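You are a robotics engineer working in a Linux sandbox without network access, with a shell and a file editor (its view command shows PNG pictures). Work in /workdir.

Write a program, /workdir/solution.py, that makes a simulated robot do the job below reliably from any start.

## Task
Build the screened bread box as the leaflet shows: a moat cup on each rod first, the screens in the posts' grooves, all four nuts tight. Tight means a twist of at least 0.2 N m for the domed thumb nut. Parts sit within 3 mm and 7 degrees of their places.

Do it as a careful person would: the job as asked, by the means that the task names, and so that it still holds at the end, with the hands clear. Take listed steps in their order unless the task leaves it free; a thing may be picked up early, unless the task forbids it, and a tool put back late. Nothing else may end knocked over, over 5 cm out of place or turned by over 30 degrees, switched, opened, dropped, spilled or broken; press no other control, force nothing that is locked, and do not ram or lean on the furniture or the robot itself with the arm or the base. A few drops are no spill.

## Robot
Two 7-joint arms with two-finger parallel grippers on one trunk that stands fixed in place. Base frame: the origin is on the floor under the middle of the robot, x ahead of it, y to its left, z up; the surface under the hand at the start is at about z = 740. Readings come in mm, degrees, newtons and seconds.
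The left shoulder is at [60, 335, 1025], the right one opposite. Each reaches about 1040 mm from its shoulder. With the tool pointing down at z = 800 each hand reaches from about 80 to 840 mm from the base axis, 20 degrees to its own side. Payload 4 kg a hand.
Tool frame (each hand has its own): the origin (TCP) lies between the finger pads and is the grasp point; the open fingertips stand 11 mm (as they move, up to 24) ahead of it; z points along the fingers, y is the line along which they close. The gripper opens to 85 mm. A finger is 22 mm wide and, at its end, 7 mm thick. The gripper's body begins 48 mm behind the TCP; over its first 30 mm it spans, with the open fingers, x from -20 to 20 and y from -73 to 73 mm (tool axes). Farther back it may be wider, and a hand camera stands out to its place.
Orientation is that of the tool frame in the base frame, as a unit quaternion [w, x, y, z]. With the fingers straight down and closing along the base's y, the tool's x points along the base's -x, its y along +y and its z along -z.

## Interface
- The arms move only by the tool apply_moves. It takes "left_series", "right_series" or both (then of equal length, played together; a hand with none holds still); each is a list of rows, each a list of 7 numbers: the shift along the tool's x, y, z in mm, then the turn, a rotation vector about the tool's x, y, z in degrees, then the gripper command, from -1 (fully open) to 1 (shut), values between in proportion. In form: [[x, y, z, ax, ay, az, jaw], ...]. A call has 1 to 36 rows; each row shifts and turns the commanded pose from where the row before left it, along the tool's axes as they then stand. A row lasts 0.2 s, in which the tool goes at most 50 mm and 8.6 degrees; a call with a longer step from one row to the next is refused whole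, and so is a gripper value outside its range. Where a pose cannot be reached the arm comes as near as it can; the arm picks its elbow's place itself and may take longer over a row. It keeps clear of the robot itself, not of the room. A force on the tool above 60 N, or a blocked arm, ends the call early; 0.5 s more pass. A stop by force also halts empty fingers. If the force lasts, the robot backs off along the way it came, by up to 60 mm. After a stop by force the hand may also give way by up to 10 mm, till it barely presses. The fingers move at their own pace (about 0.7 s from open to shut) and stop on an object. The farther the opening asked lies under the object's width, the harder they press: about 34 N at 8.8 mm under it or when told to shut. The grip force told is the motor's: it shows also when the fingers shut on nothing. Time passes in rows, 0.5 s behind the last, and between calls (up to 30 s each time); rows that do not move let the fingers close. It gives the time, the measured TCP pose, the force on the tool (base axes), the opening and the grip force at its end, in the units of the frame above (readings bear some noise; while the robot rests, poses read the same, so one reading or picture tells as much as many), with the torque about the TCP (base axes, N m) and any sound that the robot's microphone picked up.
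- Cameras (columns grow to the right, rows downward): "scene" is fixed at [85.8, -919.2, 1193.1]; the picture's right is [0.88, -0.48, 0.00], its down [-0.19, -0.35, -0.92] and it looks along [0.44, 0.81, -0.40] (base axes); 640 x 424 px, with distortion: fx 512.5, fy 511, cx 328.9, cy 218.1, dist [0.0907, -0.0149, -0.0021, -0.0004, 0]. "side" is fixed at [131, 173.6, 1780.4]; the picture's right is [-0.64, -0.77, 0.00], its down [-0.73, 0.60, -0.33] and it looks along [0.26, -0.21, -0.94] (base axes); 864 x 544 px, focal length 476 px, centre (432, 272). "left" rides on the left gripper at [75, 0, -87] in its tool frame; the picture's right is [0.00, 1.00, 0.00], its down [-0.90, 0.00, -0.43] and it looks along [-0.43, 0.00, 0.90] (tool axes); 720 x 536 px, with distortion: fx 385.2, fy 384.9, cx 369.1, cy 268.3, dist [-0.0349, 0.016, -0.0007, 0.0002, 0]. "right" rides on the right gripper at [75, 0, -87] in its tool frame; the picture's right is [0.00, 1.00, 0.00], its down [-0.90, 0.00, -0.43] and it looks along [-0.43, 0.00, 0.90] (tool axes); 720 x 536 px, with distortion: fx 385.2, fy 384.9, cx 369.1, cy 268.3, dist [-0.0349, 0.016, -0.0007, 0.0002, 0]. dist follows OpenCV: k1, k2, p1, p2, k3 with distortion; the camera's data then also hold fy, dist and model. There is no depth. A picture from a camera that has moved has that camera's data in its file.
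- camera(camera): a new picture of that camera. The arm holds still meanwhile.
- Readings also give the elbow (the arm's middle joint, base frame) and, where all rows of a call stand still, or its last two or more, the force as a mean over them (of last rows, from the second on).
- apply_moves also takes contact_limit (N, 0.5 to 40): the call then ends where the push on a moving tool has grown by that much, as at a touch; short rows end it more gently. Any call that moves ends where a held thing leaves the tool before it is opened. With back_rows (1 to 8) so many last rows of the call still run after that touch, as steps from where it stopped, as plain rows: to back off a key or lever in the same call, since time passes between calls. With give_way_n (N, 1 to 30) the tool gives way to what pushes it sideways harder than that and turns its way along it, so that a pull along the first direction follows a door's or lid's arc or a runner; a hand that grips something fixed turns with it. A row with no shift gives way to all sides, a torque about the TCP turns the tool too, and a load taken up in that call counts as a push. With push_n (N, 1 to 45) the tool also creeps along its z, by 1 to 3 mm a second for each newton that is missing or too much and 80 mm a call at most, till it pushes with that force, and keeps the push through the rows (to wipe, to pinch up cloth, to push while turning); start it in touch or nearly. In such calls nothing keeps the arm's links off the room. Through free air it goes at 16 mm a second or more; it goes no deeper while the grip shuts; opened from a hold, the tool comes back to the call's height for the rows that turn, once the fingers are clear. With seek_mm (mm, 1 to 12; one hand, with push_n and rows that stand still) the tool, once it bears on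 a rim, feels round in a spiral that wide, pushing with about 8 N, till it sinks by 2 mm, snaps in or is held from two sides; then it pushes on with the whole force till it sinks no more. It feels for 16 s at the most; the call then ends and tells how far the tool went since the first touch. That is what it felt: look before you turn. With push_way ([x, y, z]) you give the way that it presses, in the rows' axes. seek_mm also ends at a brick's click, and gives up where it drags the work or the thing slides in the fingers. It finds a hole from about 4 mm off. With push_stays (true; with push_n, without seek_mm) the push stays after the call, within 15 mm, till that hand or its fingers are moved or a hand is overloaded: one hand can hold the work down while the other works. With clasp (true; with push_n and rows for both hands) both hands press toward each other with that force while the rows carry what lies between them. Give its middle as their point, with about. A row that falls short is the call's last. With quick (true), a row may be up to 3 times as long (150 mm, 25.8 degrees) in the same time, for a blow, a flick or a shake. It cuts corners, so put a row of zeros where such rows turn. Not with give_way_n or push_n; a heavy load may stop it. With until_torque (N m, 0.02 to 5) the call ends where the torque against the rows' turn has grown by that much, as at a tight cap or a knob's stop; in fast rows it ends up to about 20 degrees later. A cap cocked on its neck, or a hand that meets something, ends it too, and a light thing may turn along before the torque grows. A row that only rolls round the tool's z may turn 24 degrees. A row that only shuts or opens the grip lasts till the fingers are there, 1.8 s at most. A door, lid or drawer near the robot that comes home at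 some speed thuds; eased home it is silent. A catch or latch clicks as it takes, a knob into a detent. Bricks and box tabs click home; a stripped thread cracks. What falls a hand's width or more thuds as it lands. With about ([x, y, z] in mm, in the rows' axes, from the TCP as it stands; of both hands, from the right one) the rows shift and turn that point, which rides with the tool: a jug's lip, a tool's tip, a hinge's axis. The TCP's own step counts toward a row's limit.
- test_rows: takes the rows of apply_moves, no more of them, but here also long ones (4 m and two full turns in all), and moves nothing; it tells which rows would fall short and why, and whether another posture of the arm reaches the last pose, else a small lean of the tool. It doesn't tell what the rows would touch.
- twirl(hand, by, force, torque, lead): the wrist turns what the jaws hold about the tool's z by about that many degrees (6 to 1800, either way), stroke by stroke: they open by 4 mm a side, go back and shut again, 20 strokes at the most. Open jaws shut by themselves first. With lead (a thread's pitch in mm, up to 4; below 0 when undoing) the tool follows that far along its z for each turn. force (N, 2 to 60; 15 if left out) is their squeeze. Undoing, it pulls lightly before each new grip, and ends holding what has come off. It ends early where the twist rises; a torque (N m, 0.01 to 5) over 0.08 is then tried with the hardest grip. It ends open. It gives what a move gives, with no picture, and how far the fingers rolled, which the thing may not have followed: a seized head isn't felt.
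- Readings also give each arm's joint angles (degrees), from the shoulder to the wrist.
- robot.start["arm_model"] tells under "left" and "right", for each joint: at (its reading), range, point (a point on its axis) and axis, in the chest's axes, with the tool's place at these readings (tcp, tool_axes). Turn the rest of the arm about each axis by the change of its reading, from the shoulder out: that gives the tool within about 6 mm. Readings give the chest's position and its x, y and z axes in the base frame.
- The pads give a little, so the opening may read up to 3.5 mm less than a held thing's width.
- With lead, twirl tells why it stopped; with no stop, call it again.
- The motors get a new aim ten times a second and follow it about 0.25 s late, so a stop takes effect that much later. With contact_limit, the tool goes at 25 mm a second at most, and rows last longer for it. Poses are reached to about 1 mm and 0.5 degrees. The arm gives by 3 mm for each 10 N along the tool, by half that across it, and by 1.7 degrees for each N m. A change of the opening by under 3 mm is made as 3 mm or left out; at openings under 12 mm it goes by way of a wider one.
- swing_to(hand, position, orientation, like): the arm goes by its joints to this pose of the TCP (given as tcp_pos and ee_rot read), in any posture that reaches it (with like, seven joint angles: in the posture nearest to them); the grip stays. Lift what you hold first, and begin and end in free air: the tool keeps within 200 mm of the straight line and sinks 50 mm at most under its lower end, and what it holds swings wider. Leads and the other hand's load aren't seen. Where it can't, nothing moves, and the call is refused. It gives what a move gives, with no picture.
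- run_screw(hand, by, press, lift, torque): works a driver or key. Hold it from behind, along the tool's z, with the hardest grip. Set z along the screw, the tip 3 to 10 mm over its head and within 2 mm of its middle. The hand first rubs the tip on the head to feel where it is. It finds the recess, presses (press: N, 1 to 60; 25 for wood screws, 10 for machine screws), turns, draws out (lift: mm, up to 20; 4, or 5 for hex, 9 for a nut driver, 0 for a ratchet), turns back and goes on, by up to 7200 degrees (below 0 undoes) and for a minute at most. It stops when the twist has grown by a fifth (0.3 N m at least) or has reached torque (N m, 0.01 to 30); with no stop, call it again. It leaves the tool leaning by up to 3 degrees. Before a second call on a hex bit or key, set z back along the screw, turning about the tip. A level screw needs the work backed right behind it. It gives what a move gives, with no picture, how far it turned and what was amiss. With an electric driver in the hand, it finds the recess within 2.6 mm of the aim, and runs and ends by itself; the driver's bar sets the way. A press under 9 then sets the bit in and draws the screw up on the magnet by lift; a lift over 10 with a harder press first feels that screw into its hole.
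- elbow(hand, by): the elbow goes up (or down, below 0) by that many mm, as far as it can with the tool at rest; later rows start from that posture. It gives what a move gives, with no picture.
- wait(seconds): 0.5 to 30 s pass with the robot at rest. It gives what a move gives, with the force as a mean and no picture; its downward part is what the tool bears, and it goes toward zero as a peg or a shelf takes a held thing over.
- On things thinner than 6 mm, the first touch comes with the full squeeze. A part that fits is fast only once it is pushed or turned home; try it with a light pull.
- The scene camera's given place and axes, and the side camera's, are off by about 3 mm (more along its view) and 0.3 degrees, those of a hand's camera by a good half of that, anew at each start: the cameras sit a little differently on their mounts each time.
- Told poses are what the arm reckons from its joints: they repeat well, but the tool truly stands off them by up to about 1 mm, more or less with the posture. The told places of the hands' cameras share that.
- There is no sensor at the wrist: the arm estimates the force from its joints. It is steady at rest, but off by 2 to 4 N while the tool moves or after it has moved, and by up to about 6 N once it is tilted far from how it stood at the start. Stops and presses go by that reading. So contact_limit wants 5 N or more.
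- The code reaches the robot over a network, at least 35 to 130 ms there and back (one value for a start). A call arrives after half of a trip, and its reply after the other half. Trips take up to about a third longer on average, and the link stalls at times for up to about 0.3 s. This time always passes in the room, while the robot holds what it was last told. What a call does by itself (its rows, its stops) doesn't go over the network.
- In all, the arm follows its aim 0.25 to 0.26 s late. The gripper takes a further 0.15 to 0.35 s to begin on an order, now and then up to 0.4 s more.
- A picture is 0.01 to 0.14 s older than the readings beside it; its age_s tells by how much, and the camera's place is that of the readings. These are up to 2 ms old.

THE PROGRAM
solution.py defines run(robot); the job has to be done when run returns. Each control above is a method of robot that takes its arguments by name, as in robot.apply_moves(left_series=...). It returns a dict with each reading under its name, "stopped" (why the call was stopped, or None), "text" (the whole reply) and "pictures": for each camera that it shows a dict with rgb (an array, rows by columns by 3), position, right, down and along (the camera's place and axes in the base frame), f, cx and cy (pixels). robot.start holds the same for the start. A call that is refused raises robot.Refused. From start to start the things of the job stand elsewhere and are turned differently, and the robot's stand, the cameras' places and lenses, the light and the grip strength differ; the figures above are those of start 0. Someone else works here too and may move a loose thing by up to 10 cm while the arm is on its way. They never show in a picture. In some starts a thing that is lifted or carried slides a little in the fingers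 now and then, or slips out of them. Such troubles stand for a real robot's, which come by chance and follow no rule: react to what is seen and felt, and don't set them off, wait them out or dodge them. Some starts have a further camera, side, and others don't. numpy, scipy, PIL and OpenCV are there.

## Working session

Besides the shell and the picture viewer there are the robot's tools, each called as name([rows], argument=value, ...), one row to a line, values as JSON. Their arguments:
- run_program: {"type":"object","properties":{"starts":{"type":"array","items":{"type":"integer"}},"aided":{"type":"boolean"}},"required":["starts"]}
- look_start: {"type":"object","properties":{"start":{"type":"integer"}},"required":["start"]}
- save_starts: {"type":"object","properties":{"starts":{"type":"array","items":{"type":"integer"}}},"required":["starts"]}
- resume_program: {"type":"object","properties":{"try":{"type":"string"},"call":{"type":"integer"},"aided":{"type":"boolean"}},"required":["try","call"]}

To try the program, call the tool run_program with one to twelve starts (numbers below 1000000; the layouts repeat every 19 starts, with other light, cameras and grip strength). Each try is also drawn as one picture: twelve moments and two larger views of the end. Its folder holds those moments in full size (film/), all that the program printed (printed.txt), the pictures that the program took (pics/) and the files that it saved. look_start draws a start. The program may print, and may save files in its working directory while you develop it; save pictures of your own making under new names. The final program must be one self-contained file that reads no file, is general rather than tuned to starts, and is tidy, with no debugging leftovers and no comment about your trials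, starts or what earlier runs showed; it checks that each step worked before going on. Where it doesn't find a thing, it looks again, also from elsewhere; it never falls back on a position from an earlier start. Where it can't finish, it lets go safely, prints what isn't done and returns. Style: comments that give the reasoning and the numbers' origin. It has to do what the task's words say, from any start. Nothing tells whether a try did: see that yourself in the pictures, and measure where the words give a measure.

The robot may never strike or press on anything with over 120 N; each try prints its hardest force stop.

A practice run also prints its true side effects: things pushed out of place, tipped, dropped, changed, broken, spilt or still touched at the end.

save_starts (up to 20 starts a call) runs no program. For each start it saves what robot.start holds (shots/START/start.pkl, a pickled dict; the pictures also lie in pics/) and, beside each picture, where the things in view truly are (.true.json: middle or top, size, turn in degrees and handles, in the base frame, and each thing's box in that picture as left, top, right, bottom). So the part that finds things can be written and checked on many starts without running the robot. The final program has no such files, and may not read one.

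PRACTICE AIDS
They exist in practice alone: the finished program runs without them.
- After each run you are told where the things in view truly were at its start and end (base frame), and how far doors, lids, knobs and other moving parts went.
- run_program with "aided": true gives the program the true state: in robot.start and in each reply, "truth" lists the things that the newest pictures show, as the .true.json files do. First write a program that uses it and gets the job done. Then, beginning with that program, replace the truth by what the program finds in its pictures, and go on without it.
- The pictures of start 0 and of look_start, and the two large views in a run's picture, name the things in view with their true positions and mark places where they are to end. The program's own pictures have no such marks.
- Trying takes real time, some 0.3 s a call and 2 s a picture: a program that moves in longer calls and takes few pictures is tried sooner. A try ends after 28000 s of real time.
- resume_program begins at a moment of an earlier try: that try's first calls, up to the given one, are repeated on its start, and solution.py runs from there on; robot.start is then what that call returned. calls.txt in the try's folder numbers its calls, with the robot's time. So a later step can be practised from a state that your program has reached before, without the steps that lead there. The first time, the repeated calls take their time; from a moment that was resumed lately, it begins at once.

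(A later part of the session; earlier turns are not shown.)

View /workdir/v1.png

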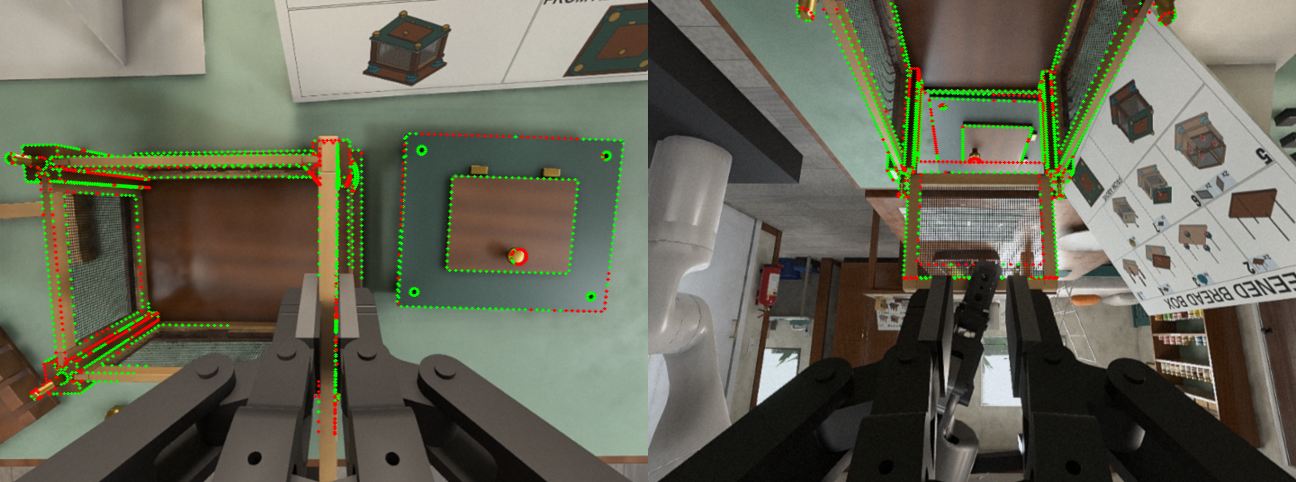

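```bash
cd /workdir && wc -l src/*.py *.py && cat src/a_geo.py src/b_shapes.py
```

```text
   154 src/a_geo.py
   123 src/b_shapes.py
   232 src/c_arm.py
   326 src/d_sight.py
    87 src/e_steps.py
   190 src/f_plan.py
   361 src/g_job.py
    54 base.py
    37 calib.py
    14 crop.py
    96 dev.py
    35 kin_test.py
    48 lib_dev.py
    17 maps.py
    85 mock.py
    13 mont.py
    42 nutfit.py
    13 nuts.py
    18 postchk.py
    51 rec.py
    11 redo.py
     6 show.py
  1503 solution.py
    27 t.py
    22 t2.py
    15 track.py
    15 track2.py
    11 why.py
    23 why2.py
    74 xkin.py
     1 xstart.py
  3704 total
"""Builds the screened bread box: cups, floor, posts, screens, roof, nuts.

Lengths are in mm and angles in degrees, in the base frame unless a comment says otherwise.
Every part goes the same way: find it, plan grip and path, look again from close by, take it,
line it up with its seat as both hand cameras see it, feel it down, let go, and look at the result.
"""
import collections
import itertools

import cv2
import numpy as np
from scipy.spatial.transform import Rotation

X, Y, Z = np.eye(3)


class Trouble(Exception):
    """A step did not work out; the text says what was seen or felt."""


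# ------------------------------------------------------------------ poses (4 x 4 matrices)

def shift(x=0.0, y=0.0, z=0.0):
    pose = np.eye(4)
    pose[:3, 3] = x, y, z
    return pose


def turn(axis, degrees=1.0):
    """The rotation by the rotation vector axis * degrees."""
    pose = np.eye(4)
    pose[:3, :3] = Rotation.from_rotvec(np.radians(np.multiply(axis, degrees))).as_matrix()
    return pose


def frame(origin, x, z):
    """The pose at origin whose z axis is z and whose x axis is as near to x as can be."""
    z = unit(z)
    y = unit(np.cross(z, x))
    pose = shift(*origin)
    pose[:3, :3] = np.column_stack([np.cross(y, z), y, z])
    return pose


def unit(v):
    return v / np.maximum(np.linalg.norm(v, axis=-1, keepdims=True), 1e-9)


def inv(pose):
    return np.linalg.inv(pose)


def moved(pose, points):
    return points @ pose[:3, :3].T + pose[:3, 3]


def upright(position, yaw):
    return shift(*position) @ turn(Z, yaw)


def downward(yaw, lean=0.0):
    """The tool pointing down, then leaning so that it points toward the bearing yaw.
    With a lean above 0 the hand camera is on the low side."""
    return turn(Z, yaw) @ turn(Y, 180 - lean)


def yaw_of(pose):
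    return np.degrees(np.arctan2(pose[1, 0], pose[0, 0]))


def tilt_of(pose):
    return np.degrees(np.arccos(np.clip(pose[2, 2], -1, 1)))


def wrap(angle, period=360):
    return (angle + period / 2) % period - period / 2


def at_height(pose, z):
    return shift(z=z - pose[2, 3]) @ pose


def difference(pose, other):
    """The shift and the rotation vector (base axes) that lead from other to pose."""
    spin = Rotation.from_matrix(pose[:3, :3] @ other[:3, :3].T).as_rotvec(degrees=True)
    return np.r_[pose[:3, 3] - other[:3, 3], spin]


def nudged(pose, change):
    """The reverse of difference: pose, shifted and turned about its own origin."""
    result = turn(change[3:]) @ pose
    result[:3, 3] = pose[:3, 3] + change[:3]
    return result


def steps(start, end, mm, degrees):
    """Poses on the straight way from start to end, at most mm and degrees apart."""
    change = difference(end, start)
    count = int(max(np.linalg.norm(change[:3]) / mm, np.linalg.norm(change[3:]) / degrees)) + 1
    return [nudged(start, change * k / count) for k in range(1, count + 1)]


# ------------------------------------------------------------------ boxes
# A box is a 5 x 3 array: its middle, its three axes and its half sizes.

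def box(x, y, z):
    """The box that spans the given ranges; a single number stands for plus and minus it."""
    ranges = np.array([(-r, r) if np.isscalar(r) else r for r in (x, y, z)], float)
    return np.vstack([ranges.mean(1), np.eye(3), abs(ranges[:, 1] - ranges[:, 0]) / 2])


def beam(a, b, half_width, half_depth):
    """The box along the line from a to b."""
    a, b = np.asarray(a, float), np.asarray(b, float)
    along = unit(b - a)
    across = unit(np.cross(along, np.cross(X + 1e-3 * Y, along)))
    size = np.broadcast_arrays(half_width, half_depth, np.linalg.norm(b - a, axis=-1) / 2)
    return np.stack([(a + b) / 2, across, np.cross(along, across), along, np.stack(size, -1)], -2)


def placed(poses, boxes):
    """The boxes carried to a pose, or to each of many."""
    poses, boxes = np.asarray(poses)[..., None, :, :], np.asarray(boxes)
    result = boxes @ np.swapaxes(poses[..., :3, :3], -1, -2)
    result[..., 0, :] += poses[..., :3, 3]
    result[..., 4, :] = boxes[:, 4]
    return result


def clearance(moving, fixed, cap=40.0):
    """For each set of boxes in moving, the least gap to a fixed box (separating axis test)."""
    flat = moving.reshape(-1, 5, 3)
    local = np.einsum('kij,nkj->nki', fixed[:, 1:4], flat[:, None, 0] - fixed[:, 0])
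    apart = np.linalg.norm(np.maximum(abs(local) - fixed[:, 4], 0), axis=2)
    i, k = np.nonzero(apart - np.linalg.norm(flat[:, 4], axis=1)[:, None] < cap)
    a, b = flat[i], fixed[k]
    crossed = np.cross(a[:, 1:4, None], b[:, None, 1:4]).reshape(-1, 9, 3)
    axes = np.concatenate([a[:, 1:4], b[:, 1:4], unit(crossed)], 1)
    gap = abs(axes @ (a[:, 0] - b[:, 0])[..., None])
    for each in a, b:
        gap -= abs(axes @ each[:, 1:4].transpose(0, 2, 1)) @ each[:, 4, :, None]
    least = np.full(len(flat), cap)
    np.minimum.at(least, i, gap.max((1, 2), initial=-cap))
    return least.reshape(moving.shape[:-2]).min(-1)


def hidden(eye, points, boxes):
    """Which points have a box between themselves and the eye. The boxes count as a little
    smaller than they are, so that none hides the edges on its own near side."""
    start = np.einsum('kij,kj->ki', boxes[:, 1:4], eye - boxes[:, 0])
    way = np.einsum('kij,nj->nki', boxes[:, 1:4], points - eye) + 1e-9
    half = np.copysign(np.maximum(boxes[:, 4] - 0.15, 0), way)
    enter, leave = ((-half - start) / way).max(2), ((half - start) / way).min(2)
    return ((enter < leave) & (enter < 1) & (leave > 0.1)).any(1)


# ------------------------------------------------------------------ the kit
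# Sizes were measured in hand camera pictures. A part's origin is the middle of its underside.

TABLE = 740.0
ROD_TIP, PLINTH_TOP = 181.0, 16.0                       # over the table
RODS = np.array([(90.0, 70), (90, -70), (-90, -70), (-90, 70)])
PITCH = 1.0                                              # of the rods' thread
SIDE_BY_SIDE = turn(X, 90)                               # lays a prism's axis along y


def rectangle(x, y):
    return np.array([(x, y), (-x, y), (-x, -y), (x, -y)], float)


def circle(radius, middle=(0, 0)):
    count = 12 if radius < 5 else 32
    angles = np.arange(count) * 2 * np.pi / count
    return middle + radius / np.cos(np.pi / count) * np.column_stack([np.cos(angles), np.sin(angles)])


def prism(outline, low, high, parts='top foot sides', pose=np.eye(4), spacing=2.5):
    """Samples along the edges of an upright prism; a hole has its outline clockwise.
    A sample is a 5 x 3 array: the point, the edge's direction, the normals of the two faces that
    meet there, and flags (an edge of a round side shows only as its contour; the top outline)."""
    corners = np.column_stack([outline, np.zeros(len(outline))])
    ahead = np.roll(corners, -1, 0)
    normals = np.cross(unit(ahead - corners), Z)
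    edges = []
    for a, b, normal, before in zip(corners, ahead, normals, np.roll(normals, 1, 0)):
        if 'top' in parts:
            edges.append((a + high * Z, b + high * Z, Z, normal, (0, 1, 0)))
        if 'foot' in parts:
            edges.append((a + low * Z, b + low * Z, -Z, normal, (0, 0, 0)))
        if 'sides' in parts:
            edges.append((a + low * Z, a + high * Z, before, normal, (before @ normal > 0.5, 0, 0)))
    samples = []
    for a, b, one, other, flags in edges:
        count = max(round(np.linalg.norm(b - a) / spacing), 1)
        samples += [(a + (b - a) * (k + 0.5) / count, unit(b - a), one, other, flags) for k in range(count)]
    return placed(pose, np.array(samples, float))


def star(outer, inner, points):
    """A star outline with notches on the y axis."""
    angles = np.pi / 2 + np.arange(2 * points) * np.pi / points
    return np.tile([inner, outer], points)[:, None] * np.column_stack([np.cos(angles), np.sin(angles)])


def dome(radius, low, high):
    """Samples like those of a prism, for the contour of half an ellipsoid."""
    def at(longitude, latitude):
        ball = moved(turn(Z, longitude) @ turn(Y, -latitude), X)
        return ball * (radius, radius, high - low) + low * Z, unit(ball / (radius, radius, high - low))

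    samples = []
    for a, b in itertools.product(range(0, 360, 12), range(8, 88, 16)):
        for p, q in (6, 0), (0, 8):          # the edges toward the next facet round, and the next one up
            run = at(a + p + q, b + q + p)[0] - at(a + p - q, b + q - p)[0]
            samples.append((at(a + p, b + q)[0], unit(run), at(a, b)[1], at(a + 2 * p, b + 2 * q)[1], (1, 0, 0)))
    return np.array(samples, float)


def disc_boxes(radius, heights):
    """Boxes that together make the octagon inside a cylinder."""
    bar = box(radius * np.cos(np.pi / 8), radius * np.sin(np.pi / 8), heights)[None]
    return [placed(turn(Z, 45 * k), bar)[0] for k in range(4)]


def holes(height):
    return [prism(circle(3.8, rod)[::-1], 0, height, 'top') for rod in RODS]


class Shape:
    """A kind of thing: the edges to measure it by, boxes for what it hides and blocks, and the
    turn about its z axis after which it looks the same (0 for a round thing). It is first
    spotted by a patch of colour: (colour, half length, half width, height) of a top face."""

    def __init__(self, name, period, patch, edges, boxes):
        self.name, self.period, self.patch = name, period, patch
        self.edges, self.boxes = np.concatenate(edges), np.array(boxes)
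        self.height = (self.boxes[:, 0, 2] + self.boxes[:, 4, 2]).max()


def screen_shape(name, half):
    window = shift(z=51.7) @ SIDE_BY_SIDE
    return Shape(name, 180, ('pine', half, 3, 104),
                 [prism(rectangle(half, 3), 0, 104, spacing=4),
                  prism(rectangle(half - 10.6, 41.6)[::-1], -3, 3, 'top foot', window, 6)],
                 [box(half, 3, (0, 104))])


PLINTH = Shape('plinth', 180, ('wood', 118, 98, PLINTH_TOP),
               [prism(rectangle(117.5, 97.5), 1.2, 15.3, 'top foot', spacing=6)]
               + [prism(circle(2.8, rod), PLINTH_TOP, 180.5, 'top sides', spacing=5) for rod in RODS],
               [box(117.5, 97.5, (1.2, 15.3))]
               + [box((x - 2, x + 2), (y - 2, y + 2), (PLINTH_TOP, ROD_TIP)) for x, y in RODS])
CUP = Shape('cup', 0, ('teal', 23, 23, 16),
            [prism(circle(22.75), 0, 16.5), prism(circle(20)[::-1], 0, 16.5, 'top'),
             prism(circle(7.85), 4, 32.2, 'top sides'), prism(circle(3.5)[::-1], 0, 32.2, 'top')],
            disc_boxes(22.7, (0, 16.5)) + disc_boxes(7.8, (0, 32)))
FLOOR = Shape('floor board', 180, ('wood', 105, 85, 12),
              [prism(rectangle(105, 85), 0.1, 12.7, 'top foot', spacing=6),
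               prism(rectangle(101.5, 81.5)[::-1], 8, 12.7, 'top', spacing=6)] + holes(8),
              [box(105, 85, (0, 8))] + [box(105, (s * 81.5, s * 85), (8, 12.7)) for s in (1, -1)]
              + [box((s * 101.5, s * 105), 85, (8, 12.7)) for s in (1, -1)])
POST = Shape('post', 360, ('wood', 11, 11, 105),     # its grooves face its +x and +y
             [prism(np.array([(-11, -11), (11, -11), (11, -3.7), (6, -3.7), (6, 3.7), (11, 3.7), (11, 11),
                              (3.7, 11), (3.7, 6), (-3.7, 6), (-3.7, 11), (-11, 11)]), 0, 105),
              prism(circle(3.75)[::-1], 0, 105, 'top')],
             [box((-11, 6), (-11, 6), (0, 105)), box((3.7, 11), (3.7, 11), (0, 105)),
              box(11, (-11, -3.7), (0, 105)), box((-11, -3.7), 11, (0, 105))])
LONG_SCREEN, SHORT_SCREEN = screen_shape('long screen', 83), screen_shape('short screen', 63)
ROOF = Shape('roof', 360, ('wood', 61, 46, 14),   # the hatch's knob lies toward its -y
             [prism(rectangle(105.3, 85.3), 0, 8, 'top foot', spacing=6),
              prism(rectangle(60.8, 45.8), 8, 14, 'top', spacing=6),
              prism(circle(7.1, (0, -28)), 14, 32, 'top')] + holes(8),
             [box(105, 85, (0, 8)), box(61, (-46, 54), (8, 14)), box(5, (-33, -23), (14, 32))])
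NUT = Shape('nut', 36, ('brass', 12.5, 12.5, 14),
            [prism(star(13, 11.8, 10), 4.8, 13.8, spacing=2), prism(circle(8.4), 0, 4.8, 'foot sides'),
             dome(11.4, 13.8, 19.5)],
            disc_boxes(12.2, (4.8, 13.8)) + disc_boxes(8.4, (0, 17)))
```

```bash
cd /workdir && cat src/c_arm.py
```

```text
# ------------------------------------------------------------------ the robot

CAMERA = frame((75, 0, -87), Y, np.array([-0.4309, 0, 0.9024]))   # in the tool frame, as told
HOME = np.array([-25.0, 12, 0, 80, 0, 88, 0])   # joints: hand high, drawn in, off to its own side
FULL_OPENING = 85.0
TOOL_SPREAD = [0.6] * 3 + [0.08] * 3     # told: poses are off by up to about 1 mm
MOUNT_SPREAD = [2.0] * 3 + [0.25] * 3    # told: a good half of 3 mm and 0.3 degrees
TRUNK, NECK = box((-200, 110), 230, (0, 1000)), box((-150, 50), 50, (1000, 1800))


def fingertip(opening):
    """How far the fingertips stand ahead of the TCP. They swing on 57 mm links: the told
    11 mm when open, 24 mm when nearly shut."""
    return np.sqrt(57 ** 2 - (opening / 2 - 5.4) ** 2) - 32.7


def finger_boxes(opening):
    tip, half = fingertip(opening), opening / 2
    boxes = []
    for s in 1, -1:
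        boxes += [box(11, (s * half, s * (half + 7)), (tip - 37, tip)),
                  box(11, (s * half, s * (half + 12)), (tip - 37, tip - 8))]
    return np.array(boxes)


def linkage_boxes(opening):
    """Knuckles and finger links: told sizes, and outlines measured in pictures of the hand."""
    tip, half, knuckle = fingertip(opening), opening / 2, 63 + opening / 8.5
    boxes = [box(20, knuckle, (-78, -56)), box(20, knuckle - 8, (-56, -48))]
    for s in 1, -1:
        boxes += [box(19, (s * (half + 1), s * (half + 22)), (tip - 56, tip - 37)),
                  beam((0, s * (half + 22), tip - 45), (0, s * (knuckle - 6), -55), 14, 8)]
    return np.array(boxes)


BODY = np.array([box(38, 38, (-170, -78)), box(44, 44, (-350, -170)),               # gripper, wrist
                 box((62, 106), 16, (-115, -76)), box((38, 75), 16, (-128, -98)),   # camera, bracket
                 box((-53, -28), 18, (-120, -78)), box((0, 85), 45, (-170, -133))])  # plug, housing


def hand_boxes(opening):
    return np.concatenate([finger_boxes(opening), linkage_boxes(opening), BODY])


class Chain:
    """The joints of one arm, reckoned for many postures at once."""

    def __init__(self, model, chest):
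        self.at = np.array(model['at'], float)
        self.range = np.array(model['range'], float)
        self.points = moved(chest, np.array(model['point'], float))
        self.axes = unit(np.array(model['axis'], float)) @ chest[:3, :3].T
        x, _, z = np.array(model['tool_axes'], float)
        self.tool = chest @ frame(model['tcp'], x, z)

    def forward(self, joints):
        """The tool's poses, and the points and axes of the joints."""
        angles = np.radians(joints - self.at)[:, :, None, None]
        pose = np.tile(np.eye(4), (len(joints), 1, 1))
        points, axes = np.empty((2, len(joints), 7, 3))
        for k, (point, axis) in enumerate(zip(self.points, self.axes)):
            points[:, k] = pose[:, :3, :3] @ point + pose[:, :3, 3]
            axes[:, k] = pose[:, :3, :3] @ axis
            cross = np.cross(np.eye(3), axis)
            pose[:, :3, :3] = pose[:, :3, :3] @ (np.eye(3) + np.sin(angles[:, k]) * cross
                                                 + (1 - np.cos(angles[:, k])) * (cross @ cross))
            pose[:, :3, 3] = points[:, k] - pose[:, :3, :3] @ point
        return pose @ self.tool, points, axes

    def toward(self, joints, goal, damping=1e-3):
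        """One least-motion step toward the goal, which is how the arm's own controller moves,
        and the miss before it (mm; a radian counts as 300 mm)."""
        pose, points, axes = self.forward(joints)
        spin = Rotation.from_matrix(goal[:3, :3] @ pose[:, :3, :3].transpose(0, 2, 1)).as_rotvec()
        miss = np.concatenate([(goal[:3, 3] - pose[:, :3, 3]) / 300, spin], 1)
        columns = np.concatenate([np.cross(axes, pose[:, None, :3, 3] - points) / 300, axes], 2)
        square = columns.transpose(0, 2, 1) @ columns + damping * np.eye(6)
        step = (columns @ np.linalg.solve(square, miss[..., None]))[..., 0]
        step /= np.maximum(1, 2 * abs(step).max(1, keepdims=True))
        return joints + np.degrees(step), 300 * np.linalg.norm(miss, axis=1)

    def ease(self, joints):
        """Degrees left to the nearest joint limit, or to the upright upper arm, near which
        the shoulder would have to spin."""
        room = np.minimum(joints - self.range[:, 0], self.range[:, 1] - joints).min(-1)
        return np.minimum(room, joints[..., 1] + 3)

    def postures(self, goal):
        """A spread of postures for a pose, with shoulder and wrist bent the same way as at
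        home, so that a swing between any two needs no flip."""
        low, high = (-100, 10, -130, 60, -90, 40, -170), (70, 80, 130, 110, 90, 100, 170)
        joints = np.random.default_rng(0).uniform(low, high, (70, 7))
        for damping in [3e-2] * 10 + [1e-4] * 10:
            joints, miss = self.toward(joints, goal, damping)
        joints = wrap(joints)
        return joints[(miss < 1) & (self.ease(joints) > 3) & (joints[:, 5] > 0) & (abs(joints[:, 0]) < 125)]

    def follow(self, joints, poses):
        """The postures that the arm would pass along the poses, and the least ease on the way."""
        trace, ease = [], self.ease(joints)
        for goal in poses:
            for _ in range(3):
                joints, miss = self.toward(joints, goal)
            ease = np.minimum(ease, np.where(miss < 2, self.ease(joints), -miss))
            trace.append(joints)
        return np.array(trace), ease

    def links(self, joints):
        """Forearm and upper arm (its outer two thirds) as boxes 90 mm thick."""
        _, points, _ = self.forward(joints)
        shoulder, elbow, wrist = points[:, 1], points[:, 3], points[:, 5]
        return np.stack([beam(elbow, wrist, 45, 45), beam((2 * shoulder + elbow) / 3, elbow, 45, 45)], 1)


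class Arm:
    """One arm: its readings, its moves and its camera."""

    def __init__(self, robot, name, state):
        self.robot, self.name, self.state = robot, name, state
        x, _, z = np.array(state['chest axes'], float)
        self.chain = Chain(state['arm_model'][name], frame(state['chest position'], x, z))
        self.side = 1 if name == 'left' else -1
        self.aim = self.pose             # where the present command holds the tool, on average
        self.opening = self.width        # the commanded opening
        self.link = self.last_seen = Link(self.pose, TOOL_SPREAD)   # the true pose, as pictures tell it
        self.mount = Link(CAMERA, MOUNT_SPREAD)
        self.other = None
        # The room that the parked arm takes, with 30 mm to spare.
        self.parked = np.concatenate([placed(self.chain.forward(HOME[None])[0][0], hand_boxes(FULL_OPENING)),
                                      self.chain.links(HOME[None])[0]])
        self.parked[:, 4] += 30

    @property
    def pose(self):
        w, x, y, z = self.state[self.name + '_ee_rot']
        pose = shift(*self.state[self.name + '_tcp_pos'])
        pose[:3, :3] = Rotation.from_quat([x, y, z, w]).as_matrix()
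        return pose

    @property
    def joints(self):
        return np.array(self.state[self.name + '_joint angles'], float)

    @property
    def width(self):
        return min(self.state[self.name + '_width'], FULL_OPENING)

    def boxes(self):
        return np.concatenate([placed(self.link.pose, hand_boxes(self.width)),
                               self.chain.links(self.joints[None])[0]])

    def call(self, control, **arguments):
        before, reply = self.pose, getattr(self.robot, control)(**arguments)
        self.state.update(reply)
        self.link = Link(self.link.pose @ inv(before) @ self.pose, TOOL_SPREAD)
        return reply['stopped']

    def look(self):
        picture = self.robot.camera(camera=self.name)['pictures'][self.name]
        # The camera's place is told more finely than the tool's.
        told, last = frame(picture['position'], picture['right'], picture['along']) @ inv(CAMERA), self.last_seen
        self.link = self.last_seen = Link(told, TOOL_SPREAD)
        if np.linalg.norm(difference(told, last.expected)) < 40:     # near by, it is off by the same
            self.link.pose = last.pose @ inv(last.expected) @ told
        return Shot(picture, self)

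    def aim_for(self, pose):
        """What to command so that the tool truly comes to a pose near by."""
        return self.pose @ inv(self.link.pose) @ pose

    def move(self, *goals, opening=None, mm=40, degrees=8, **limits):
        """Goes straight from goal to goal. Returns why it stopped early, or None."""
        if opening is not None:
            self.opening = opening
        poses = [self.aim]
        for goal in goals:
            poses += steps(poses[-1], goal, mm, degrees)
        rows = [[*map(float, difference(inv(a) @ b, np.eye(4))), 1 - 2 * float(self.opening) / FULL_OPENING]
                for a, b in zip(poses, poses[1:])]
        for first in range(0, len(rows), 36):
            stopped = self.call('apply_moves', **{self.name + '_series': rows[first:first + 36]}, **limits)
            if stopped:
                self.aim = self.pose
                if 'line' in stopped:    # the commanded pose stays on the rows' line
                    fine = [p for a, b in zip(poses, poses[1:]) for p in steps(a, b, 0.2, 0.2)]
                    self.aim = min(fine, key=lambda p: np.linalg.norm(difference(p, self.aim)))
                return stopped
        # Each move ends about 0.4 mm off at random; a miss well beyond that is there to stay.
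        miss = difference(self.pose, poses[-1])
        self.aim = nudged(poses[-1], miss * np.where(abs(miss) > 1.3, 1, 0.3))
        return None

    def go(self, *goals, **options):
        """A move through free air, which has to arrive."""
        stopped = self.move(*goals, **options)
        miss = difference(self.pose, goals[-1])
        if stopped or np.linalg.norm(miss[:3]) > 6 or np.linalg.norm(miss[3:]) > 3:
            raise Trouble(f'the {self.name} hand did not arrive: {stopped or miss.round(1)}')

    def grip(self, opening):
        self.move(self.aim, opening=opening)

    def feel(self):
        """Feels round on a rim for the hole, and pushes down into it."""
        self.call('apply_moves', **{self.name + '_series': [[0, 0, 0, 0, 0, 0, 1]] * 3},
                  push_n=8, seek_mm=3, push_way=(-self.pose[2, :3]).tolist())
        self.aim = self.pose

    def twirl(self, degrees, torque):
        """Turns a nut about the tool's axis and ends open. Returns why it stopped early, or None."""
        stopped = self.call('twirl', hand=self.name, by=degrees, force=15, torque=torque,
                            lead=float(np.sign(degrees)) * PITCH)
        self.aim, self.opening = self.pose, self.width
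        return stopped

    def swing(self, joints):
        """Goes by the joints to a posture; in two halves where the whole swing is refused."""
        goal = self.chain.forward(joints[None])[0][0]
        x, y, z, w = map(float, Rotation.from_matrix(goal[:3, :3]).as_quat())
        try:
            stopped = self.call('swing_to', hand=self.name, position=goal[:3, 3].tolist(),
                                orientation=[w, x, y, z], like=joints.tolist())
        except self.robot.Refused as refusal:
            if abs(joints - self.joints).max() < 25:
                raise Trouble(f'the {self.name} arm cannot swing: {refusal}')
            self.swing((self.joints + joints) / 2)
            return self.swing(joints)
        self.aim = self.pose if stopped else goal
        if stopped:
            raise Trouble(f'the {self.name} arm was stopped in a swing: {stopped}')
```

```bash
cd /workdir && cat src/d_sight.py
```

```text
# ------------------------------------------------------------------ measuring in pictures

# Range of hue (degrees), range of saturation and least value, wide enough for the cameras' casts.
COLOURS = {'wood': ((8, 29), (0.22, 1), 0.1), 'pine': ((28, 41), (0.3, 0.62), 0.5),
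           'brass': ((30, 70), (0.4, 1), 0.1), 'teal': ((172, 210), (0.2, 1), 0.05),
           'card': ((10, 72), (0, 0.25), 0.3), 'table': ((50, 145), (0.07, 0.3), 0.3)}
TABLE_TINT = np.array([0.89, 1, 0.86])     # red, green and blue of the table top, mean of many cameras


def coloured(rgb, colour):
    hue, saturation, value = cv2.split(cv2.cvtColor(rgb, cv2.COLOR_RGB2HSV))
    (low, high), (pale, deep), dark = COLOURS[colour]
    return (hue > low) & (hue < high) & (saturation >= pale) & (saturation <= deep) & (value > dark)


class Link:
    """A pose relative to the link before it in a chain, with where it is expected and by how
    much it may be off that (shifts and turns along its own axes, as standard deviations)."""

    def __init__(self, pose, spread):
        self.pose, self.expected, self.spread = pose, pose, np.array(spread, float)


def chained(links):
    """The pose of each link of a chain in the base frame."""
    return list(itertools.accumulate((link.pose for link in links), np.matmul))


class Thing:
    """A thing that lies on the table, sits on another thing, or is held by an arm."""

    def __init__(self, shape, pose, spread, carrier=None):
        self.shape, self.link, self.carrier = shape, Link(pose, spread), carrier

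    def links(self, shot=None):
        if self.carrier is None:
            return [self.link]
        held_then = shot is not None and self.carrier in shot.tools
        return [shot.tools[self.carrier] if held_then else self.carrier.link, self.link]

    @property
    def pose(self):
        return chained(self.links())[-1]

    def boxes(self, shot=None):
        return placed(chained(self.links(shot))[-1], self.shape.boxes)


class Shot:
    """A hand camera's picture, with the arms as they stood."""

    def __init__(self, picture, arm):
        self.focal = np.array([picture['f'], picture['fy']])
        self.centre, self.distortion = np.array([picture['cx'], picture['cy']]), picture['dist']
        self.tools = {each: each.link for each in (arm, arm.other)}
        self.links = [arm.link, arm.mount]
        self.arms = np.concatenate([placed(arm.link.pose, hand_boxes(arm.width)[:-len(BODY)]), arm.other.boxes()])
        self.rgb = picture['rgb']
        # The lens blurs light, not pixel values: only with the gamma undone do edges lie true.
        self.light = cv2.GaussianBlur((self.rgb.astype(np.float32) / 255) ** 2.2, (0, 0), 0.6)

    @property
    def pose(self):
        return chained(self.links)[-1]

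    def project(self, points):
        """Pixels of points, and whether they lie in the picture."""
        local = moved(inv(self.pose), points)
        xy = np.clip(local[..., :2] / np.maximum(local[..., 2:], 1), -2, 2)
        k1, k2, p1, p2, k3 = self.distortion
        r2 = (xy ** 2).sum(-1, keepdims=True)
        xy = xy * (1 + r2 * (k1 + r2 * (k2 + r2 * k3)) + 2 * xy @ [[p2], [p1]]) + r2 * [p2, p1]
        pixels = xy * self.focal + self.centre
        inside = (pixels > 3) & (pixels < np.array(self.rgb.shape[1::-1]) - 4)
        return pixels, inside.all(-1) & (local[..., 2] > 20)

    def colour_at(self, colour, points):
        """For a grid of points: whether the picture has the colour there, and whether it shows them."""
        rgb = cv2.GaussianBlur(self.rgb, (3, 3), 0).astype(np.float32) / 255
        table = rgb[coloured(rgb, 'table')][::20]
        if len(table) > 1000:        # the table top serves to take out the camera's colour cast
            rgb *= TABLE_TINT / np.median(table / table[:, 1:2], 0)
        mask = coloured(rgb, colour)
        pixels, inside = self.project(points)
        coarse = points[::6, ::6]
        free = ~hidden(self.pose[:3, 3], coarse.reshape(-1, 3), self.arms).reshape(coarse.shape[:2])
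        shown = inside & free.repeat(6, 0).repeat(6, 1)[:len(points), :points.shape[1]]
        return sample(mask.astype(np.float32), pixels) * shown, shown


def sample(image, pixels):
    return cv2.remap(image, pixels.astype(np.float32), None, cv2.INTER_LINEAR, borderMode=cv2.BORDER_REPLICATE)


class Sighting:
    """The edges of one thing that should show in one shot, and for each of their samples the
    strongest edges that the picture has within reach (pixels) across it."""

    def __init__(self, thing, shot, screening, reach):
        links, camera = thing.links(shot), shot.pose
        pose, eye = chained(links)[-1], camera[:3, 3]
        edges = placed(pose, thing.shape.edges)
        facing = (edges[:, 2:4] @ (eye - edges[:, 0])[..., None])[..., 0] > 0
        keep = np.where(edges[:, 4, 0] > 0, facing[:, 0] != facing[:, 1], facing.any(1))
        keep[keep] = shot.project(edges[keep, 0])[1]
        keep[keep] = ~hidden(eye, edges[keep, 0], screening)
        points, ways = edges[keep, 0], edges[keep, 1]
        self.thing, self.shot, self.index, self.count = thing, shot, np.flatnonzero(keep), len(points)
        if not self.count:
            return
        self.pixels = shot.project(points)[0]
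        run = shot.project(points + ways)[0] - self.pixels
        along = unit(run)
        self.across = along[:, ::-1] * (1, -1)
        # Samples that crowd within 4 pixels, or lie on an inner crease, count for less.
        self.share = np.minimum(np.linalg.norm(run, axis=1) * 0.7, 1) * np.where(facing[keep].all(1), 0.5, 1)
        self.offsets, self.strengths = self.peaks(along, reach)

        # How each sample moves across its edge (pixels) with each link of the two chains.
        slope = np.column_stack([((shot.project(points + 0.1 * axis)[0] - self.pixels) * self.across).sum(1)
                                 for axis in (X, Y, Z)]) * 10
        self.slopes = {}
        for sign, chain in (1, links), (-1, shot.links):
            for link, at in zip(chain, chained(chain)):
                block = np.hstack([slope @ at[:3, :3], np.radians(np.cross(points - at[:3, 3], slope)) @ at[:3, :3]])
                self.slopes[link] = self.slopes.get(link, 0) + sign * block

    def peaks(self, along, reach):
        ticks = np.arange(-reach - 1, reach + 1.1, 0.5)
        line = self.pixels[:, None] + ticks[:, None] * self.across[:, None]
        strips = [sample(self.shot.light, line + side * along[:, None]) for side in (-1.5, 0, 1.5)]
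        mean = sum(strips) / 3
        rise = np.linalg.norm(mean[:, 2:] - mean[:, :-2], axis=2)
        slant = np.linalg.norm(strips[2] - strips[0], axis=2)[:, 2:-2] / 3
        left, middle, right = rise[:, :-2], rise[:, 1:-1], rise[:, 2:]
        power = np.where((middle > left) & (middle >= right), np.maximum(middle - 1.5 * slant, 0), 0)
        where = ticks[2:-2] + 0.25 * (left - right) / np.minimum(left - 2 * middle + right, -1e-6)
        power *= 9 * (mean[:, 2:-2].mean(2) + 0.003) ** -0.75       # so that edges in shade count alike
        best = np.argsort(-power, axis=1)[:, :2 + int(reach) // 2]
        power = np.take_along_axis(power, best, 1)
        return np.take_along_axis(where, best, 1), power ** 2 / (power ** 2 + 1)   # grain gives about 0.25

    def pull(self, moves, blur):
        """For samples moved by so many pixels: how well each sits on an edge, and where that is."""
        weights = self.strengths * np.exp(-0.5 * ((self.offsets - moves[..., None]) / blur) ** 2)
        return weights.max(-1), (weights * self.offsets).sum(-1) / (weights.sum(-1) + 1e-9)


def sightings(things, shots, others, reach):
    found = []
    for shot in shots:
        screening = np.concatenate([shot.arms, solid({*things, *others}, shot)])
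        found += [Sighting(thing, shot, screening, reach) for thing in things]
    return [each for each in found if each.count > 3]


def agreement(seen):
    """The share of the edges in view that the pictures bear out."""
    total = sum(each.share.sum() for each in seen)
    return sum(each.share @ each.pull(np.zeros(1), 1.0)[0] for each in seen) / (total + 3)


def evidence(seen):
    """How many edge samples are borne out, beyond the quarter that would be by chance."""
    return (agreement(seen) - 0.25) * sum(each.share.sum() for each in seen)


def top_evidence(seen):
    """The same for the top outline alone, which shows a post's grooves far better than its sides do."""
    return sum(each.share * each.thing.shape.edges[each.index, 4, 1] @ (each.pull(np.zeros(1), 1.0)[0] - 0.4)
               for each in seen)


def step_link(link, change):
    link.pose = link.pose @ nudged(np.eye(4), change)


def search(link, things, shots, others, spread):
    """Moves a link to where the things' edges match best, within about spread (six standard
    deviations)."""
    seen = sightings(things, shots, others, 18)
    if not seen:
        return
    slopes = [each.slopes[link] * spread for each in seen]
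    tries = np.random.default_rng(0).normal(size=(300, 6)) * np.linspace(0, 1.3, 300)[:, None]
    for blur, kept in (2.5, 40), (2.0, 20), (1.5, 20), (1.2, 10), (1.0, 10), (0.8, 1):
        normal, pull, score = np.eye(6), 0, -0.5 * (tries ** 2).sum(1)
        for each, slope in zip(seen, slopes):
            match, target = each.pull(tries @ slope.T, blur)
            weight = each.share * match / (match + 0.1)
            normal = normal + (weight[:, None] * slope.T) @ slope
            pull, score = pull + (weight * target) @ slope, score + match @ each.share
        tries = np.linalg.solve(normal, pull[..., None])[np.argsort(-score)[:kept], :, 0]
    step_link(link, tries[0] * spread)


def relocate(link, things, shots, others, spread):
    """A search that, as long as the match is poor, starts again from farther off."""
    start, results = link.pose, []
    for k, jump in enumerate(np.random.default_rng(0).normal(size=(16, 6)) * spread):
        link.pose = start @ nudged(np.eye(4), jump * min(k / 3, 2.5))
        search(link, things, shots, others, spread)
        seen = sightings(things, shots, others, 3)
        results.append((evidence(seen), link.pose))
        if agreement(seen) > 0.45:
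            break
    link.pose = max(results, key=lambda result: result[0])[1]


def fit(things, shots, others=(), blurs=(1.5, 1.0, 0.7)):
    """Adjusts things, tools and camera mounts together so that the things' edges fall on the
    pictures' edges, each within its spread. Returns the sightings as they then are."""
    for blur in blurs:
        seen = sightings(things, shots, others, 2 + 2 * blur)
        links = list(dict.fromkeys(link for each in seen for link in each.slopes))
        if not links:
            return seen
        columns = [np.concatenate([6 * links.index(link) + np.arange(6) for link in each.slopes]) for each in seen]
        slopes = [np.hstack(list(each.slopes.values())) for each in seen]
        stiffness = np.concatenate([link.spread for link in links]) ** -2
        back = np.concatenate([difference(inv(link.pose) @ link.expected, np.eye(4)) for link in links])
        change = np.zeros(len(back))
        for _ in range(4):
            normal, pull = np.diag(stiffness), stiffness * back
            for each, slope, column in zip(seen, slopes, columns):
                match, target = each.pull(slope @ change[column], blur)
                weight = each.share * match / (match + 0.1)     # a sample is good to about a pixel
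                normal[np.ix_(column, column)] += (weight * slope.T) @ slope
                pull[column] += (weight * target) @ slope
            change = np.linalg.solve(normal, pull)
        for link, part in zip(links, change.reshape(-1, 6)):
            step_link(link, part)
    return sightings(things, shots, others, 3)


# ------------------------------------------------------------------ finding things

def colour_map(colour, z, shots, middle, reach, step):
    """A level grid, and the share of the shots that have the colour at each of its points.
    The shots agree only on what truly lies at that height."""
    xs, ys = (np.arange(m - r, m + r, step) for m, r in zip(middle, np.broadcast_to(reach, 2)))
    grid = np.stack(np.meshgrid(xs, ys, [z], indexing='ij'), -1)[:, :, 0]
    votes, views = np.sum([shot.colour_at(colour, grid) for shot in shots], 0, dtype=np.float32)
    return grid, votes / (views + 0.5)


def spot(shape, foot, shots, middle, reach, count):
    """The likeliest rough poses of an upright thing, by its patch of colour, with their scores."""
    colour, length, width, height = shape.patch
    step, band = (3, 12) if width > 30 else (1.5, 5)
    grid, shares = colour_map(colour, foot + height, shots, middle, np.add(reach, length), step)

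    def outside(x, y, yaw):
        c, s = np.cos(np.radians(yaw)), np.sin(np.radians(yaw))
        square = np.maximum(abs(c * x + s * y) - length, abs(c * y - s * x) - width)
        return square if shape.period else np.hypot(x, y) - length

    half = int((1.5 * length + band) / step)
    x, y = np.mgrid[-half:half + 1, -half:half + 1] * step
    best, yaws = np.full((2, *shares.shape), -1, np.float32)
    for yaw in np.arange(0, 90 if length == width else 180, min(100 / length, 10)) if shape.period else [0]:
        out = outside(x, y, yaw)
        inner, outer = (out < 0) & (out > -2 * band), (out > 0) & (out < band)
        score = cv2.filter2D(shares, -1, inner / inner.sum() - outer / outer.sum(), borderType=cv2.BORDER_CONSTANT)
        yaws[score > best], best = yaw, np.maximum(best, score)
    found = []
    while len(found) < count and best.max() > 0.15:
        peak = np.unravel_index(best.argmax(), best.shape)
        found.append((upright(grid[peak] - height * Z, yaws[peak]), best[peak]))
        best[outside(*(grid - grid[peak])[..., :2].transpose(2, 0, 1), yaws[peak]) < 6] = -1
    return found


def resting(shape):
    """The spread of a thing that stands on a level support."""
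    return [20, 20, 0.5, 0.1, 0.1, 10 if shape.period else 0.01]


def settle(thing, spread):
    """Expects a thing to stand level where it was last seen, give or take spread."""
    link = thing.link
    link.expected = upright((*link.pose[:2, 3], link.expected[2, 3]), yaw_of(link.pose))
    link.spread = np.array([spread, spread, 0.3, 0.1, 0.1, 50 * spread / thing.shape.patch[1] if thing.shape.period else 0.01])


def find(shape, foot, shots, others, middle, reach, count=1):
    """Up to count things of a shape that stand at the height foot, away from the others."""
    _, length, width, _ = shape.patch
    rough = np.array([max(2.5, length / 12), 2.5, 0.1, 0.01, 0.01, min(100 / length, 8) if shape.period else 0.01])
    ranked = []
    for pose, colour in spot(shape, foot, shots, middle, reach, 2 * count + 6):
        for extra in range(0, shape.period or 1, 90 if length == width else 180):
            thing = Thing(shape, pose @ turn(Z, extra), resting(shape))
            if clearance(thing.boxes()[None], solid(others))[0] < -4:
                break
            search(thing.link, [thing], shots, others, rough)
            seen = sightings([thing], shots, others, 3)
            if agreement(seen) < 0.27:
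                break
            ranked.append((colour * evidence(seen), thing))
    found = []
    for _, thing in sorted(ranked, key=lambda entry: -entry[0]):
        if len(found) < count and clearance(thing.boxes()[None], solid(found))[0] > -2:
            settle(thing, 5)
            found.append(thing)
    return found


def solid(things, shot=None):
    return np.concatenate([np.empty((0, 5, 3))] + [thing.boxes(shot) for thing in things])


def stands(shots, plinth):
    """Boxes for the two card stands behind the work, from where their bases begin. The taller
    one is 265 mm high and its top edge hangs 28 mm behind the front of its base."""
    x, y = plinth.pose[:2, 3]
    grid, shares = colour_map('card', TABLE + 3, shots, (x + 260, y), (170, 400), 5)
    bases = cv2.morphologyEx((shares > 0.45).astype(np.uint8), cv2.MORPH_OPEN, np.ones((3, 9), np.uint8))
    fronts = np.where(bases, grid[..., 0], np.inf).min(0).reshape(8, -1).min(1)
    # The outer strips go on beyond the table, where the room's floor has the colour of card.
    fronts[[0, -1]] = fronts[[1, -2]]
    fronts = np.minimum(fronts, np.median(fronts) + 20)
    return [box((front + 15, front + 300), (y - 400 + 100 * k, y - 300 + 100 * k), (TABLE, TABLE + 275))
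            for k, front in enumerate(fronts) if np.isfinite(front)]
```

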